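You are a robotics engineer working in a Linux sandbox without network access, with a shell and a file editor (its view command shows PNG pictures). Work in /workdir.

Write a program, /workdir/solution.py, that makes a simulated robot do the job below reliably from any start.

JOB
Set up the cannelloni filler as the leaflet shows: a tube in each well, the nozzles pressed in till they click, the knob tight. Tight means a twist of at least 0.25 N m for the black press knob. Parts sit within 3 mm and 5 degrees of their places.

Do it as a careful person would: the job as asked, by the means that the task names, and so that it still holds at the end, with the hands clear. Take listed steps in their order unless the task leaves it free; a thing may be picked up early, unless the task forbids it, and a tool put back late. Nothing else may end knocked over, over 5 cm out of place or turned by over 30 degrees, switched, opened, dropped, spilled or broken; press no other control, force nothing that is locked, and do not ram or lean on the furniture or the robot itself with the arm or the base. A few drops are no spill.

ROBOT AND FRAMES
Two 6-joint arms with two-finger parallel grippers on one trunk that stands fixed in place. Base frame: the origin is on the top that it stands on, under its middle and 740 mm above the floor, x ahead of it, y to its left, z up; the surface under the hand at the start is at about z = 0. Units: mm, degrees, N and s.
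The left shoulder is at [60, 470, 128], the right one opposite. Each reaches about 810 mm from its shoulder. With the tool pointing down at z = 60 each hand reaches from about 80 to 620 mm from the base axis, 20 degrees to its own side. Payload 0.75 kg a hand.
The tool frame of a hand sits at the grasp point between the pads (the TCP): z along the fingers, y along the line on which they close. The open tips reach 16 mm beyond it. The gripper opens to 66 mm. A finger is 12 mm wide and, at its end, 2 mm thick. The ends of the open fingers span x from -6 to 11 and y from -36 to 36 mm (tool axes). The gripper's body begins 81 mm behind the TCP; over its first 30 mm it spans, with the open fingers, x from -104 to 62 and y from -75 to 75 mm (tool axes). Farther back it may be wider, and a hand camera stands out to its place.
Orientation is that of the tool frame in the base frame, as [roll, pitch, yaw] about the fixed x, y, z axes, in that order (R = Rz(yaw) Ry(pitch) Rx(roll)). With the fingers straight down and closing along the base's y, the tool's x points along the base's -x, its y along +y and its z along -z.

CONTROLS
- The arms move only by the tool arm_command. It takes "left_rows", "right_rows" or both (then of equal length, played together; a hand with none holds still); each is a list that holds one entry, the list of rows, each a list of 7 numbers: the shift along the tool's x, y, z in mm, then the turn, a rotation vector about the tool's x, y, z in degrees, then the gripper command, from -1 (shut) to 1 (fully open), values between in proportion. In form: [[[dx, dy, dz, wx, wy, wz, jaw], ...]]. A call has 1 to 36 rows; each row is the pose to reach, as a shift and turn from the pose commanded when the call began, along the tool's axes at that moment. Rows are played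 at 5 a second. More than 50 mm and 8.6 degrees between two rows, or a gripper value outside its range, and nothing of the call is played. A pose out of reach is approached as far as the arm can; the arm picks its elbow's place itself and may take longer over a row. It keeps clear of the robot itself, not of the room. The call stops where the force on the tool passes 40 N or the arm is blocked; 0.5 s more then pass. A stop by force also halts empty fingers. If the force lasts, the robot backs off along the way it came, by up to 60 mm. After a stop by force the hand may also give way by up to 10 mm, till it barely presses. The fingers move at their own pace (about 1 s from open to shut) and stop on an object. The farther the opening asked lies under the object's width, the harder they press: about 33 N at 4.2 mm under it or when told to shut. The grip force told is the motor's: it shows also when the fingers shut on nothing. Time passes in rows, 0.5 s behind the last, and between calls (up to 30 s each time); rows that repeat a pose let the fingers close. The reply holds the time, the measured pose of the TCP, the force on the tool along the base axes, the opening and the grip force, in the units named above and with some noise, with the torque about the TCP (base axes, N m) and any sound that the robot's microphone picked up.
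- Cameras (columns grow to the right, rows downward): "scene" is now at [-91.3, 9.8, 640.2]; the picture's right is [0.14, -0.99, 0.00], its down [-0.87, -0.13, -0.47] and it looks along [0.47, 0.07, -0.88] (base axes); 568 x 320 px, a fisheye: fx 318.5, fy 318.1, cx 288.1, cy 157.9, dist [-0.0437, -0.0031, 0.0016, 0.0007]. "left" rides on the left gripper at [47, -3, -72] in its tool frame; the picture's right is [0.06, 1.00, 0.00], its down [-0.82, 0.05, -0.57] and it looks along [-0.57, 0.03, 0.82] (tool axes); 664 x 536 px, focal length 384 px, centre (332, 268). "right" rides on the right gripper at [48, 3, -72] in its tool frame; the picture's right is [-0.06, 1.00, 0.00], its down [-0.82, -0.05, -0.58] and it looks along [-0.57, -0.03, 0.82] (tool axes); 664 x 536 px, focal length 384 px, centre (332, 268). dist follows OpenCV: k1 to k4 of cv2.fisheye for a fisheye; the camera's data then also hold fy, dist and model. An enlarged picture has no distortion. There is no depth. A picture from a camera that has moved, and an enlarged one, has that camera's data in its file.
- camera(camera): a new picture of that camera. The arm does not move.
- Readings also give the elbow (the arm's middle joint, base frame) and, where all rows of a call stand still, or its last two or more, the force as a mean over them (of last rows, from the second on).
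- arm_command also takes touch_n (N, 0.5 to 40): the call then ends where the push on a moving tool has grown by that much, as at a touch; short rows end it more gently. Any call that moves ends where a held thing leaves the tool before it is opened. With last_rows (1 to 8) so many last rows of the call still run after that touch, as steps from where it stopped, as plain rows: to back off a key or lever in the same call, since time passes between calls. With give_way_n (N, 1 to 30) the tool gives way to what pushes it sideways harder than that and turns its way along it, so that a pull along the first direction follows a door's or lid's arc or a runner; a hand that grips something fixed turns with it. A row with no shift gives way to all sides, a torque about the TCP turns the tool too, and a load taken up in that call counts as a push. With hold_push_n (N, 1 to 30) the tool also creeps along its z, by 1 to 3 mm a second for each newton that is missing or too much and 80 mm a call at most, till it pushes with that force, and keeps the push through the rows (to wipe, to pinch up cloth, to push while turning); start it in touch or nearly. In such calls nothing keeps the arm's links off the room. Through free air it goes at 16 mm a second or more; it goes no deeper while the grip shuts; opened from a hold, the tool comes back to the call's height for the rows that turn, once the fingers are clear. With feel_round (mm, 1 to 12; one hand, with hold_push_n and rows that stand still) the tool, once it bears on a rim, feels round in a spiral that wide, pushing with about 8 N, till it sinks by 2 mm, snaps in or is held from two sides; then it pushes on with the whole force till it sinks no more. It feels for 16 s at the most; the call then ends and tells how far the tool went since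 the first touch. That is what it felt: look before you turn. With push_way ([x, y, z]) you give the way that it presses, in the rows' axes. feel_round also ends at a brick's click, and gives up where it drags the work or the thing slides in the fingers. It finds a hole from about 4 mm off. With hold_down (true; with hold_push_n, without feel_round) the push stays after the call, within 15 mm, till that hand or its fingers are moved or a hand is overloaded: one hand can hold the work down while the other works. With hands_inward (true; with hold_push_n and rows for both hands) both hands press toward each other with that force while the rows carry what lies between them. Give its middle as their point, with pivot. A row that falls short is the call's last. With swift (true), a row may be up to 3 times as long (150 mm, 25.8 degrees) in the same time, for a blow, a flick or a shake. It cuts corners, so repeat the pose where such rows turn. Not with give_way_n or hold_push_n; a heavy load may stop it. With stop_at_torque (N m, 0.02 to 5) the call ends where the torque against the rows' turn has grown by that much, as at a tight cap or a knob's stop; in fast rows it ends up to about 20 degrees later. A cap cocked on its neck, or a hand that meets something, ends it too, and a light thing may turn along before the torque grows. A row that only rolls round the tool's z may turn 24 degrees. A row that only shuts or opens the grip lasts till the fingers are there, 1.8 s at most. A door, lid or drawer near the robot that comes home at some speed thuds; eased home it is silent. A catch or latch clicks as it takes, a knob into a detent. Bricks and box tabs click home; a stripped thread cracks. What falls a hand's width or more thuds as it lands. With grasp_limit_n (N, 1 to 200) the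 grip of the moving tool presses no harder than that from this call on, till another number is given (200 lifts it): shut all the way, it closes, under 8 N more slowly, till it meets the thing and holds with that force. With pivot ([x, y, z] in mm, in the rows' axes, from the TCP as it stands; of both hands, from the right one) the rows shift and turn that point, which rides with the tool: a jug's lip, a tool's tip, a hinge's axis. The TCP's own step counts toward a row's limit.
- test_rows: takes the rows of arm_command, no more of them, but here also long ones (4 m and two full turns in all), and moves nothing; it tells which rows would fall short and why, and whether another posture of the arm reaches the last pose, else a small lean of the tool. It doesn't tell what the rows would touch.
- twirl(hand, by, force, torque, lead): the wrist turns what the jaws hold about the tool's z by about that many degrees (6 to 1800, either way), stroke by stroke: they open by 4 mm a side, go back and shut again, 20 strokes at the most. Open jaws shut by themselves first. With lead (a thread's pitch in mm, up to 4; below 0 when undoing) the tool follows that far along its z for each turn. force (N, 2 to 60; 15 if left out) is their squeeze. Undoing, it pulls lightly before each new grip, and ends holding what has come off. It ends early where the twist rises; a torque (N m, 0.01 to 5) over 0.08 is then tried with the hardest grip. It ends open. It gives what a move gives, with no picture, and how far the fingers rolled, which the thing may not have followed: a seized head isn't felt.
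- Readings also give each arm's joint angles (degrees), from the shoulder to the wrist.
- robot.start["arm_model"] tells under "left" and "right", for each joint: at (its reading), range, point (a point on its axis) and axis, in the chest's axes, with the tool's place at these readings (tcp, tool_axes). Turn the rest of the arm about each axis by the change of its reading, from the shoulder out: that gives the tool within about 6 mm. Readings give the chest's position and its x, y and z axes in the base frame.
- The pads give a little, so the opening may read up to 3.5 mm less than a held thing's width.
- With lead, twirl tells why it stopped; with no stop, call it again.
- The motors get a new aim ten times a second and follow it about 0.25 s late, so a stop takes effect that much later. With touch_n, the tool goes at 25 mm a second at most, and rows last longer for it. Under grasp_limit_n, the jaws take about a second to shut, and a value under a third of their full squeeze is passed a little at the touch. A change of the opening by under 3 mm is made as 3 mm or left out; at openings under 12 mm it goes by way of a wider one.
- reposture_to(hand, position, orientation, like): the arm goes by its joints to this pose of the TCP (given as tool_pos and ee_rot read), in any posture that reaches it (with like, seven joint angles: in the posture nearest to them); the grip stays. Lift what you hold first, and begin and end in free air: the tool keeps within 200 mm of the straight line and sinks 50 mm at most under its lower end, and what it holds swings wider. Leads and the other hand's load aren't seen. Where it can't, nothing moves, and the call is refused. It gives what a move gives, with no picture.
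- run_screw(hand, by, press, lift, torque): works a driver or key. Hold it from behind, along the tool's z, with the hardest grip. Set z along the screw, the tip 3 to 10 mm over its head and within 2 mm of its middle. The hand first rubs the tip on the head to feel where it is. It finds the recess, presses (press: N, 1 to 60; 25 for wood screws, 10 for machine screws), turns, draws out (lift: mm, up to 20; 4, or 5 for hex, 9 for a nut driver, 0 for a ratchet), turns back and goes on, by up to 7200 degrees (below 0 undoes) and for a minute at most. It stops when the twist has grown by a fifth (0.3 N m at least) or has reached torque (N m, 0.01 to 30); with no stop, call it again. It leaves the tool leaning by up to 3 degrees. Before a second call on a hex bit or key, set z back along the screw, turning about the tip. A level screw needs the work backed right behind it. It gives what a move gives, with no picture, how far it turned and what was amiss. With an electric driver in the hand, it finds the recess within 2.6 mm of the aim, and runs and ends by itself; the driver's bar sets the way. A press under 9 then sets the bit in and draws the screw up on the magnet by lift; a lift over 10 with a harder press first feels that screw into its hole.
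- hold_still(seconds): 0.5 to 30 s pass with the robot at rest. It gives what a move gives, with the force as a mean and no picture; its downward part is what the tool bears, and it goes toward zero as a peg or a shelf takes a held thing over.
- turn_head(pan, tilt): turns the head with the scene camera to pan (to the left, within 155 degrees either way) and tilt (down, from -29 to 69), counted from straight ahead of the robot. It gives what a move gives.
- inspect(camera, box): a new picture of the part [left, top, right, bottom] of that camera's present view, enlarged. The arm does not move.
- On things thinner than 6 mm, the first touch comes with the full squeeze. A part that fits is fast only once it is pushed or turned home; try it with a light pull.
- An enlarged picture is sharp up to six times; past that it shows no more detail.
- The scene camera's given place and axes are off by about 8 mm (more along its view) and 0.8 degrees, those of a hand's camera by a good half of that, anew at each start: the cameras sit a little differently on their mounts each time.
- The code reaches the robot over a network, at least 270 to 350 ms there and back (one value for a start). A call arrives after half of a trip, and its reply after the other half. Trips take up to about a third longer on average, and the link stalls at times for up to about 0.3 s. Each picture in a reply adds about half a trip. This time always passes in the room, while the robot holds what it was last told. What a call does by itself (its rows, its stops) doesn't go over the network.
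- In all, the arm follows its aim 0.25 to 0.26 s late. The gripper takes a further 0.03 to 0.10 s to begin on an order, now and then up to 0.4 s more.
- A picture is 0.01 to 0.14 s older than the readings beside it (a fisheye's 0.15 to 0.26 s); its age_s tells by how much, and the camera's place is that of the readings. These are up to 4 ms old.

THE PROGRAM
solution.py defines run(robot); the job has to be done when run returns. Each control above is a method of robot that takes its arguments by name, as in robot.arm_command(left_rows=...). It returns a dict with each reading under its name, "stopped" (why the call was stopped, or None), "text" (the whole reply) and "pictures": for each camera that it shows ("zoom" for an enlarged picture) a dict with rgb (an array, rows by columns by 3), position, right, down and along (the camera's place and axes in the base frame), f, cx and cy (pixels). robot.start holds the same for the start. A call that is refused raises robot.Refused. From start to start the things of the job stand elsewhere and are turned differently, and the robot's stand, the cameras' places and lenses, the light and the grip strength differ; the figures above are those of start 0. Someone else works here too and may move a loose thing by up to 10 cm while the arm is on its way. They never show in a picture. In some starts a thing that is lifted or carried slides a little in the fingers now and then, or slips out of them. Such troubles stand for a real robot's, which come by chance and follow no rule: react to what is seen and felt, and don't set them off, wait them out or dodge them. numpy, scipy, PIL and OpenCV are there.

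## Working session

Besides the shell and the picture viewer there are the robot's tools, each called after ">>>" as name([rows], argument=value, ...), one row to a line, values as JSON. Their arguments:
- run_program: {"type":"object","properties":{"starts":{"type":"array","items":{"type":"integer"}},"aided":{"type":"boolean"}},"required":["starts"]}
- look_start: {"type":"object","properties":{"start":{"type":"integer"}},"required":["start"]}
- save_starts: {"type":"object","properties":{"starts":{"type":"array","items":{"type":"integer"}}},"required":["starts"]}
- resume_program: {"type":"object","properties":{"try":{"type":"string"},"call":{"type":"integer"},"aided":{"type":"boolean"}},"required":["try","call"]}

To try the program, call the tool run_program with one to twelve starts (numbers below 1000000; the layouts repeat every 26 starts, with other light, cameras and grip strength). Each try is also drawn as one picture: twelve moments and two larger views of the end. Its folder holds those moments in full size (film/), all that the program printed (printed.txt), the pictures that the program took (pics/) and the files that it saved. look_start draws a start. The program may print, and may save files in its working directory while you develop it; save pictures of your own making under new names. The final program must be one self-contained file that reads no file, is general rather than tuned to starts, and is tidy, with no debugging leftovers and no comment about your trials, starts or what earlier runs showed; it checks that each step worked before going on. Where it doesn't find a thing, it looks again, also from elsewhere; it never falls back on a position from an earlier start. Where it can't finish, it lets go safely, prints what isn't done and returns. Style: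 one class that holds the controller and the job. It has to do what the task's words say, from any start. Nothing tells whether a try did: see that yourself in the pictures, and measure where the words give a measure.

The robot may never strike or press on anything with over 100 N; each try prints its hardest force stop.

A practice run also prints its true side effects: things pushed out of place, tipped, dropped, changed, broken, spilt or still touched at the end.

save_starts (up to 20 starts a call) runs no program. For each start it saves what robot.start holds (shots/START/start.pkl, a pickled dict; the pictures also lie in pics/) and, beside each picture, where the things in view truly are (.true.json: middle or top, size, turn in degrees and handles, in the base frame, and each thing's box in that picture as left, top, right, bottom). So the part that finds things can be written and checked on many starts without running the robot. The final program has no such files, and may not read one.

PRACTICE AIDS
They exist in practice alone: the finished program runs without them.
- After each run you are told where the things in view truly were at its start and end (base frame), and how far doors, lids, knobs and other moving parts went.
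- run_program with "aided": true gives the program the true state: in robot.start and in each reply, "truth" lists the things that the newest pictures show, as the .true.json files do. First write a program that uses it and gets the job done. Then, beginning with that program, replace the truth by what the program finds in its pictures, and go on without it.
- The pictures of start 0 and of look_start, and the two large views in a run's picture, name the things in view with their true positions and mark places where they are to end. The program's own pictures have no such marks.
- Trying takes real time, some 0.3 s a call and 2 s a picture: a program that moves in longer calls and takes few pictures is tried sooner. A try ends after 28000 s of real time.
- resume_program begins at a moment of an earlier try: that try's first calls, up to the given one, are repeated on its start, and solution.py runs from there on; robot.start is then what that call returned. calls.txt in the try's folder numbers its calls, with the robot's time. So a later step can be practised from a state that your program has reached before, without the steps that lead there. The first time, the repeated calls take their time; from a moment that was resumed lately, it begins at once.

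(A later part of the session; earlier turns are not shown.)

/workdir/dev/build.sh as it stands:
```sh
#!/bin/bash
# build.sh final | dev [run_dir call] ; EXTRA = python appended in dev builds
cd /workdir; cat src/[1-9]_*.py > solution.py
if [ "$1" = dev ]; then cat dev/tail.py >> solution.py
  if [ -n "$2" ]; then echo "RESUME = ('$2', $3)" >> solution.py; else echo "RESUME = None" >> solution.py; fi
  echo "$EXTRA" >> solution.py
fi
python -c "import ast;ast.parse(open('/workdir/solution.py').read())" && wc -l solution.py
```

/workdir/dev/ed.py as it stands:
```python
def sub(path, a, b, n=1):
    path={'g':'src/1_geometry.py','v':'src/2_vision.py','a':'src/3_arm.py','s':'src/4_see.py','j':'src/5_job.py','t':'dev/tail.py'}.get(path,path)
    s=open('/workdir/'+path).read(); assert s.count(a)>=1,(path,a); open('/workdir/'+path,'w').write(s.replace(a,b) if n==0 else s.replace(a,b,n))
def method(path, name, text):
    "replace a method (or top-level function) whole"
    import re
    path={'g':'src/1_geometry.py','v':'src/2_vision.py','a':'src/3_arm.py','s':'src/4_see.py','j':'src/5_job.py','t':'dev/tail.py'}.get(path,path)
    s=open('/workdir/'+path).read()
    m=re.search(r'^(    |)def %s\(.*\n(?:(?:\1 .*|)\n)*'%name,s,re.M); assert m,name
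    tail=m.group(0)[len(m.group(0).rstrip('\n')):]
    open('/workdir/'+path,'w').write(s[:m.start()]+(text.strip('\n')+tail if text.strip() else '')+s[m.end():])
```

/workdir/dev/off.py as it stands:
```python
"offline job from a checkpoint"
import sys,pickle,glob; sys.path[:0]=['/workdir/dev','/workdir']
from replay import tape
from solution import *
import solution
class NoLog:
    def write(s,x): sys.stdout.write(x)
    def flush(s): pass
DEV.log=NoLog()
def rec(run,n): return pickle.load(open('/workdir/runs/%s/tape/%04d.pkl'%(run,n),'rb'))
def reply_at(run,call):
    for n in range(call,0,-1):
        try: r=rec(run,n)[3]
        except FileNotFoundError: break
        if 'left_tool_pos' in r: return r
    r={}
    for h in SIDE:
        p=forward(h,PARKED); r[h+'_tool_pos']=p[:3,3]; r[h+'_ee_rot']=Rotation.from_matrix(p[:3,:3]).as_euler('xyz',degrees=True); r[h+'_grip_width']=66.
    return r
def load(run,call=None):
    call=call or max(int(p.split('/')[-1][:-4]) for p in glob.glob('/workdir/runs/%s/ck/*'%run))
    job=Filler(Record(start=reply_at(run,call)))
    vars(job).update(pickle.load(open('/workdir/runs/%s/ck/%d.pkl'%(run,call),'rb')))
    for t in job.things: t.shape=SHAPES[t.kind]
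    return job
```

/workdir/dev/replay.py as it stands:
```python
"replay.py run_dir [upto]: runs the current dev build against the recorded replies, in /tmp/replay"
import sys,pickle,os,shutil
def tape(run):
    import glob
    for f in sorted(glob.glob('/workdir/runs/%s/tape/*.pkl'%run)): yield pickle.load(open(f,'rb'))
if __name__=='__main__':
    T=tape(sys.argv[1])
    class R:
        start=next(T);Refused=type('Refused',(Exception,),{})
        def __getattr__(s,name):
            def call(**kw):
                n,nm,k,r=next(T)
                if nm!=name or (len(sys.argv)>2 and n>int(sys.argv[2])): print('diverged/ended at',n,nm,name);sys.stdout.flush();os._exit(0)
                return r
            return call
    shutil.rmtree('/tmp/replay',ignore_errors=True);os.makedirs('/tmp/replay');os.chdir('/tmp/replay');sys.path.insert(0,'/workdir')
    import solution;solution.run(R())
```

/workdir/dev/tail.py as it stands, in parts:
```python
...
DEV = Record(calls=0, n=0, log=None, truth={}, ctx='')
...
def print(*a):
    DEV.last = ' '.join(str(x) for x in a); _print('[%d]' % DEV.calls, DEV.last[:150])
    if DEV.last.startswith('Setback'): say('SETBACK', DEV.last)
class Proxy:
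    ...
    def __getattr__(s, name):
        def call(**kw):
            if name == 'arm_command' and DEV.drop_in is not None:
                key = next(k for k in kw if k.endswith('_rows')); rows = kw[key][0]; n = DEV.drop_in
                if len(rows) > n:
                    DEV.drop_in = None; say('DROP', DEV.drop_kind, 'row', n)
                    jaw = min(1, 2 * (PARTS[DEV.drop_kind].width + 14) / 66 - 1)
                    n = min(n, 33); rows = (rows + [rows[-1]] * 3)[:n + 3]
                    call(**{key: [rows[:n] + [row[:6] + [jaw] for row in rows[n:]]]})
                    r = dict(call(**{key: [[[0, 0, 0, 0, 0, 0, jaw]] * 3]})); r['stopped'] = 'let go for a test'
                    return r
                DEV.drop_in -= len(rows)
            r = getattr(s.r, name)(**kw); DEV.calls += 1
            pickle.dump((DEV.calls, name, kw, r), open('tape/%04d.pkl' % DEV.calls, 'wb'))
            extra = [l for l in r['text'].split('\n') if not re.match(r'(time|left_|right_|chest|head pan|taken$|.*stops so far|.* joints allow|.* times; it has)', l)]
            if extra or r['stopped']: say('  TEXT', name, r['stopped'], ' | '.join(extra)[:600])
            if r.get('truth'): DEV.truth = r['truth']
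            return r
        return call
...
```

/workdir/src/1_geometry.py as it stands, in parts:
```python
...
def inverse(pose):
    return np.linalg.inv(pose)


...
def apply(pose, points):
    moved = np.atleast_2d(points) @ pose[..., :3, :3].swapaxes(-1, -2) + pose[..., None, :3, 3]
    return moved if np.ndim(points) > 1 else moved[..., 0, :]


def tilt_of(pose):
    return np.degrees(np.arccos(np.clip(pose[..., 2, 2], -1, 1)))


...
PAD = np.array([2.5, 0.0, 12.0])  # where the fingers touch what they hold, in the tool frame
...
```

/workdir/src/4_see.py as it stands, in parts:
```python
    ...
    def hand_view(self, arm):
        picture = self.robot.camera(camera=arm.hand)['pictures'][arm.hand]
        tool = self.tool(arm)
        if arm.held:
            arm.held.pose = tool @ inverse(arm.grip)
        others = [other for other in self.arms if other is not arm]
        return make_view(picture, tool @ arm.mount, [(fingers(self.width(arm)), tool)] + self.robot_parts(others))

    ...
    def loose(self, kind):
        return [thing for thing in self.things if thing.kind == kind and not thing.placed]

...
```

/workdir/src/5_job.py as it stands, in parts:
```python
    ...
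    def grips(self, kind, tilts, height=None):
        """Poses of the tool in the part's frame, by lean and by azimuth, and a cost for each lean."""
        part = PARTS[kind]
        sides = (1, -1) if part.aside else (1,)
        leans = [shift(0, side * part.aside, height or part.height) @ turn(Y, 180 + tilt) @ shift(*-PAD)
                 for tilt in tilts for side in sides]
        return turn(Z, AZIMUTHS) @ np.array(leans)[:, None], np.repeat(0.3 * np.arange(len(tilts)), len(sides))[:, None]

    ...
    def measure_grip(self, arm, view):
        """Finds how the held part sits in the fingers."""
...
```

View /workdir/v/b21.png

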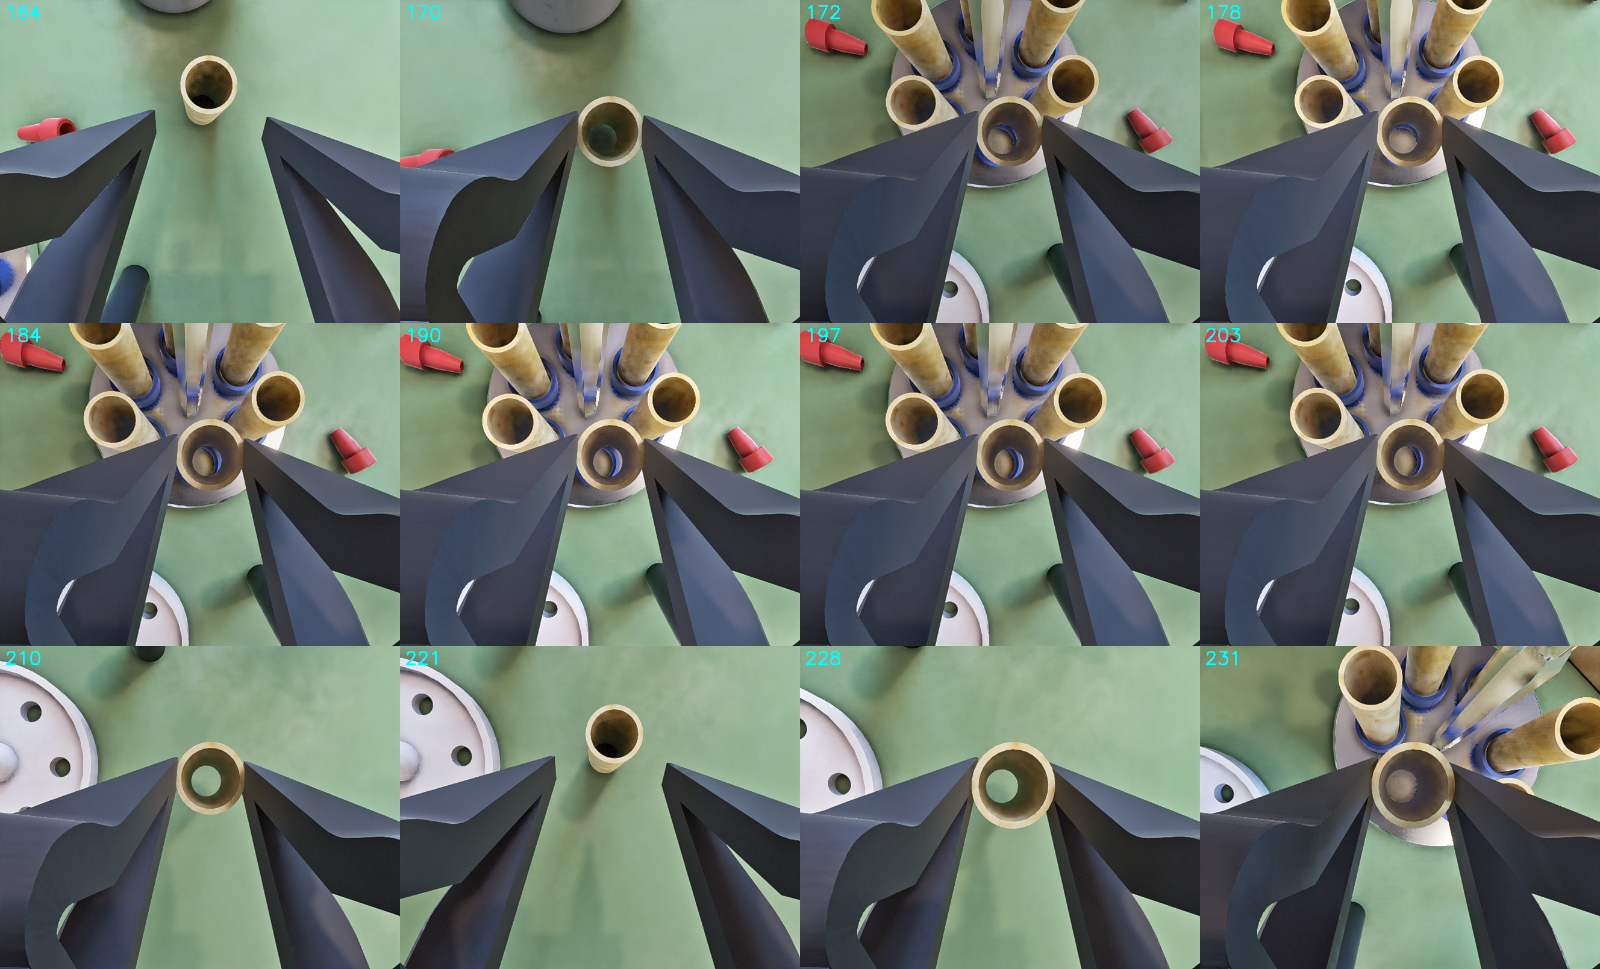

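```bash
cd /workdir && sed -n 1,175p src/2_vision.py
```

```text
# ---- Vision: fitting the shapes' edges to the edges in a picture.

def make_view(picture, pose, blockers=()):
    """A picture with the camera's pose, and the (shape, pose) pairs that may hide things in it."""
    rgb = np.ascontiguousarray(picture['rgb'][..., :3])
    hue, saturation, value = cv2.split(cv2.cvtColor(cv2.GaussianBlur(rgb, (0, 0), 0.8), cv2.COLOR_RGB2HSV))
    green = (hue > 36) & (hue < 85) & (saturation > 45)
    red = ((hue < 9) | (hue > 168)) & (saturation > 120) & (value > 45)
    blue = (hue > 100) & (hue < 125) & (saturation > 130) & (value > 45)
    level = np.median(value[green]) if green.any() else 128
    colours = {'green': green, 'red': red, 'blue': blue, 'black': (value < 0.45 * level) & ~red & ~(green & (value > 35)),
               'pale': ((value > 0.55 * level) | (hue < 32) & (saturation > 70) & (value > 25)) & ~green & ~red & ~blue}
    return Record(rgb=rgb, image=cv2.GaussianBlur(rgb.astype(np.float32), (0, 0), 0.8), colours=colours, fields={},
                  f=picture['f'], centre=np.array([picture['cx'], picture['cy']]) - 0.5, pose=pose, blockers=list(blockers))


def project(view, points):
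    """The pixels of points, and whether each lies in the picture."""
    local = (points - view.pose[:3, 3]) @ view.pose[:3, :3]
    pixels = local[..., :2] / np.maximum(local[..., 2:], 1) * view.f + view.centre
    return pixels, ((pixels > 3) & (pixels < np.array(view.rgb.shape[1::-1]) - 4)).all(-1) & (local[..., 2] > 10)


def in_sight(view, points):
    seen = project(view, points)[1]
    for shape, pose in view.blockers:
        if seen.any() and not shape.clear:
            back = inverse(pose)
            seen[seen] = ~hides(shape, apply(back, points[seen]), apply(back, view.pose[:3, 3]), 0.8)
    return seen


def has_colour(view, colour, points, spread=1):
    mask = cv2.dilate(view.colours[colour].view(np.uint8), np.ones((spread, spread), np.uint8))
    pixels, inside = project(view, points)
    column, row = np.moveaxis(np.where(inside[..., None], pixels, 0).round().astype(int), -1, 0)
    return (mask[row, column] > 0) & inside


def outline(view, shape, pose):
    """Points with tangents, in the shape's frame, along those of its edges that the view shows."""
    eye = apply(inverse(pose), view.pose[:3, 3])
    edges = [shape.edges]
    for x, y, z0, r0, z1, r1 in shape.cones:
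        cosine = (r0 + (r1 - r0) / (z1 - z0) * (eye[Z] - z0)) / max(np.hypot(eye[X] - x, eye[Y] - y), 1e-6)
        for side in (-1, 1) if abs(cosine) < 0.95 else ():
            a = np.arctan2(eye[Y] - y, eye[X] - x) + side * np.arccos(cosine)
            ends = [(x + r * np.cos(a), y + r * np.sin(a), z) for z, r in ((z0, r0), (z1, r1))]
            edges.append(line(*ends, int(np.clip((z1 - z0) / 2.5, 3, 24))))
    edges = np.vstack(edges)
    if shape.solids.size and not shape.clear or len(shape.hulls) == 1:
        edges = edges[~hides(shape, edges[:, :3], eye, -0.3)]
    return edges[in_sight(view, apply(pose, edges[:, :3]))]


def edge_field(view, coarseness):
    """The direction of the edges, as a double angle, in a picture made so many times smaller."""
    if coarseness not in view.fields:
        small = cv2.resize(view.image, None, fx=1 / coarseness, fy=1 / coarseness, interpolation=cv2.INTER_AREA)
        gx, gy = (cv2.Sobel(small, cv2.CV_32F, *axis) / 8 for axis in ((1, 0), (0, 1)))
        field = np.dstack([(gx * gx - gy * gy).sum(2), 2 * (gx * gy).sum(2)]) / ((gx * gx + gy * gy).sum(2) + 40)[..., None]
        view.fields[coarseness] = np.pad(cv2.GaussianBlur(field, (0, 0), 1.0), ((1, 1), (1, 1), (0, 0)))
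    return view.fields[coarseness]


def rate(view, shape, poses, blur):
    """How well the picture's edges run along the shape's, to within blur mm, for many like poses."""
    edges = outline(view, shape, poses[0])
    if len(edges) < 12:
        return np.zeros(len(poses))
    edges = edges[np.linspace(0, len(edges) - 1, min(len(edges), 110)).astype(int)].astype(np.float32)
    poses = (inverse(view.pose) @ poses).astype(np.float32)
    points, tangents = apply(poses, edges[:, :3]), edges[:, 3:] @ poses[:, :3, :3].swapaxes(1, 2)
    coarseness = 2 ** (max(0, round(2 * np.log2(blur * view.f / max(points[0, :, Z].mean(), 30) / 1.5))) / 2)
    field = edge_field(view, coarseness)
    rays = points[..., :2] / np.maximum(points[..., 2:], 1)
    dx, dy = np.moveaxis(tangents[..., :2] - rays * tangents[..., 2:], -1, 0)
    cells = ((rays * view.f + view.centre + 0.5) / coarseness + 1).astype(int)
    found = field[cells[..., 1].clip(0, field.shape[0] - 1), cells[..., 0].clip(0, field.shape[1] - 1)]
    return ((found[..., 0] * (dy * dy - dx * dx) - 2 * found[..., 1] * dx * dy) / (dx * dx + dy * dy + 1e-9)).mean(1)


def nearest_edges(view, pixels, normals, reach):
    """How far along each normal the likeliest edge lies, and whether there is one."""
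    steps = np.arange(-reach - 1, reach + 1.01, 0.5)
    profile = 0
    for aside in (-1.5, 0, 1.5):
        at = pixels[:, None] + steps[:, None] * normals[:, None] + aside * normals[:, None, ::-1] * [-1, 1]
        profile = profile + cv2.remap(view.image, at.astype(np.float32), None, cv2.INTER_LINEAR,
                                      borderMode=cv2.BORDER_REPLICATE) / 3
    slope, steps = norm(profile[:, 2:] - profile[:, :-2], axis=2), steps[1:-1]
    middle = slope[:, 1:-1]
    peaks = (middle >= slope[:, 2:]) & (middle > slope[:, :-2]) & (middle > 3.5)
    merit = peaks * np.minimum(middle, 25) * np.exp(-0.5 * (steps[1:-1] / (0.8 * reach)) ** 2)
    best, each = merit.argmax(1) + 1, np.arange(len(pixels))
    a, b, c = (slope[each, best + k] for k in (-1, 0, 1))
    return steps[best] + 0.25 * (a - c) / np.minimum(a - 2 * b + c, -1e-6), merit.max(1) > 0


def refine(view, shape, guess, frame, sigma, start=np.zeros(6), reaches=(8, 6, 5, 4, 3, 3, 2, 2)):
    """Fits a pose that differs from the guess by about sigma along and about the axes of the frame."""
    change, weight, rest = np.array(start, float), 1 / np.square(sigma), inverse(frame) @ guess
    fit = Record(pose=guess, share=0.0, count=0, merit=0.0, change=change, information=np.zeros((6, 6)))
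    for reach in reaches:
        moved = frame @ twist(change)
        pose = moved @ rest
        edges = outline(view, shape, pose)
        if len(edges) < 12:
            return fit
        points = apply(pose, edges[:, :3])
        pixels = project(view, points)[0]
        normals = (project(view, points + 0.1 * edges[:, 3:] @ pose[:3, :3].T)[0] - pixels)[:, ::-1] * [1, -1]
        normals /= norm(normals, axis=1, keepdims=True) + 1e-9
        offsets, found = nearest_edges(view, pixels, normals, reach)
        trust = found * np.clip(1 - (offsets / reach) ** 2, 0, 1) ** 2
        depth = (points - view.pose[:3, 3]) @ view.pose[:3, Z]
        pull = np.c_[normals * view.f, -(normals * (pixels - view.centre)).sum(1)] @ view.pose[:3, :3].T / depth[:, None]

        def slopes(axes, origin):
            return np.c_[pull @ axes, np.radians(np.cross(points - origin, pull)) @ axes]
        j = slopes(frame[:3, :3], moved[:3, 3])
        change += np.linalg.solve(j.T @ (j * trust[:, None]) + np.diag(weight), j.T @ (trust * offsets) - weight * change)
    j, hits = slopes(pose[:3, :3], pose[:3, 3]), found & (abs(offsets) < 1.2)
    return Record(pose=frame @ twist(change) @ rest, share=hits.mean(), count=hits.sum(), change=change,
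                  merit=hits.sum() - 0.5 * (~hits).sum() - weight @ change ** 2, information=j.T @ (j * trust[:, None]))


def locate(view, shape, guess, frame, sigma, blur=2.0, tries=2500):
    """As refine, after a search through many poses round the guess."""
    noise = np.random.default_rng(0).normal(size=(tries, 6)) * sigma
    noise[0] = 0
    rest = inverse(frame) @ guess
    scores = rate(view, shape, frame @ twist(noise) @ rest, blur)
    starts = []
    for seed in noise[np.argsort(-scores)[:8]]:
        near = seed + 0.2 * noise[:tries // 12]
        scores = rate(view, shape, frame @ twist(near) @ rest, blur / 2)
        starts.append((scores.max(), near[scores.argmax()]))
    starts = [np.zeros(6)] + [start for _, start in sorted(starts, key=lambda pair: -pair[0])[:4]]
    return max((refine(view, shape, guess, frame, sigma, start) for start in starts), key=lambda fit: fit.merit)


def about_middle(shape, pose):
    """The frame at a shape's middle, with the base frame's axes."""
    return shift(*apply(pose, shape.middle))


def overturned(shape, pose):
    return pose @ shift(*shape.middle) @ turn(Y, 180) @ shift(*-shape.middle)


def at_rest(shape, pose):
    """Whether a pose is one in which the shape lies on the table."""
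    return any(abs(tilt_of(pose) - tilt) < 4 and abs(apply(pose, shape.middle)[Z] - height) < 4 for tilt, height in shape.rests)


def resting(shape, rest, yaw=0.0):
    """The pose of a shape that lies on the table over the origin."""
    return shift(z=rest[1]) @ turn(Z, yaw) @ turn(Y, rest[0]) @ shift(*-shape.middle)


def grid(area, spacing):
    return np.stack(np.meshgrid(np.arange(*area[:2], spacing), np.arange(*area[2:], spacing), [0.0]), -1).reshape(-1, 3)


def area_round(point, reach):
    return (point[:2, None] + [-reach, reach]).ravel()


def spacing_for(shape):
    return 3.0 if shape.radius < 60 else 5.0
```

```bash
cd /workdir && cat > dev/t21.py <<'E'
import sys,os,json; sys.path.insert(0,'/workdir/dev')
from off import *
import builtins; P=builtins.print
os.makedirs('/tmp/w/ov',exist_ok=True); os.chdir('/tmp/w'); os.system('rm -f ov/*')
job=load('037_start21',134); arm=job.arms[0]; thing=job.loose('tube')[0]
grip=job.grips('tube',(30,))[0][0,0]
arm.held,arm.grip=thing,grip
job.reply=dict(job.reply); job.reply['left_grip_width']=27.3
for n in (170,172,178,184,190,197,203,210):
    d=json.load(open('/workdir/runs/036_start21/pics/%03d_left.json'%n)); d['rgb']=cv2.imread('/workdir/runs/036_start21/pics/%03d_left.png'%n)[...,::-1].copy()
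    job.robot.camera=lambda camera:{'pictures':{'left':d}}; DEV.calls=n
    job.measure_grip(arm,job.hand_view(arm)); P(n,'pad in tube',apply(arm.grip,PAD),'foot in tool',inverse(arm.grip)[:3,3],'tilt',180-tilt_of(arm.grip))
ims=[cv2.imread(p)[100:340,220:480] for p in sorted(glob.glob('ov/*'))][:12]
while len(ims)%4: ims.append(0*ims[0])
cv2.imwrite('/workdir/v/g21.png',cv2.resize(np.vstack([np.hstack(ims[i:i+4]) for i in range(0,len(ims),4)]),None,fx=1.5,fy=1.5))
E
python dev/t21.py
```

```text
170   fit measure_grip tube share 0.23 n 16 [ 0.1 -0.2 -1.3  0.2  0.   0.1]
170   fit measure_grip tube share 0.52 n 37 [-6.2 -0.7  6.9  0.1 -1.6  0.1]
170   fit measure_grip tube share 0.91 n 59 [-9.6  0.2 16.2 -0.3 -1.4 -0.2]
170 pad in tube [ 0.2 -0.1 94.8] foot in tool [-46.8   0.7  93. ] tilt 31.432665651367415
172   fit measure_grip tube share 0.98 n 64 [ 0.  -0.   0.  -0.1 -0.2 -0. ]
172 pad in tube [ 0.3 -0.1 94.9] foot in tool [-47.    0.8  92.9] tilt 31.58524499422984
178   fit measure_grip tube share 1.00 n 64 [ 0.1 -0.  -0.4 -0.4  0.3 -0.2]
178 pad in tube [ 0.1 -0.1 94.4] foot in tool [-46.4   1.5  92.8] tilt 31.259200405715035
184   fit measure_grip tube share 0.83 n 53 [ 0.5  0.  -1.2  0.1  0.3  0. ]
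184 pad in tube [-0.1 -0.1 93.2] foot in tool [-45.5   1.4  91.9] tilt 30.943971056513334
190   fit measure_grip tube share 0.80 n 52 [ 0.1 -0.1 -0.3 -0.6  0.  -0.3]
190 pad in tube [-0.1 -0.  92.9] foot in tool [-45.3   2.4  91.6] tilt 30.939465398222808
197   fit measure_grip tube share 0.83 n 54 [ 0.  -0.  -0.1  0.2 -0.3  0.1]
197 pad in tube [-0.2 -0.  92.8] foot in tool [-45.7   2.   91.2] tilt 31.254016762352336
203   fit measure_grip tube share 0.85 n 56 [ 0.3  0.1 -0.4  0.9  0.2  0.5]
203 pad in tube [-0.2 -0.1 92.3] foot in tool [-45.1   0.4  91. ] tilt 30.986318585278042
210   fit measure_grip tube share 0.79 n 52 [ 0.2  0.  -0.4  0.1 -0.3  0.1]
210 pad in tube [-0.2 -0.1 91.8] foot in tool [-45.4   0.1  90.4] tilt 31.271910534143075
```

```bash
cd /workdir && python - <<'E'
import sys; sys.path.insert(0,'dev')
from ed import *
sub('t',"            if r.get('truth'): DEV.truth = r['truth']\n","            if 'leant' in r['text']: print('LEANT', [l for l in extra if 'leant' in l][0])\n            if r.get('truth'): DEV.truth = r['truth']\n")
E
EXTRA="" bash dev/build.sh dev; rm -rf runs/02[0-5]_*/tape runs/01*/tape
```

```text
1968 solution.py
```

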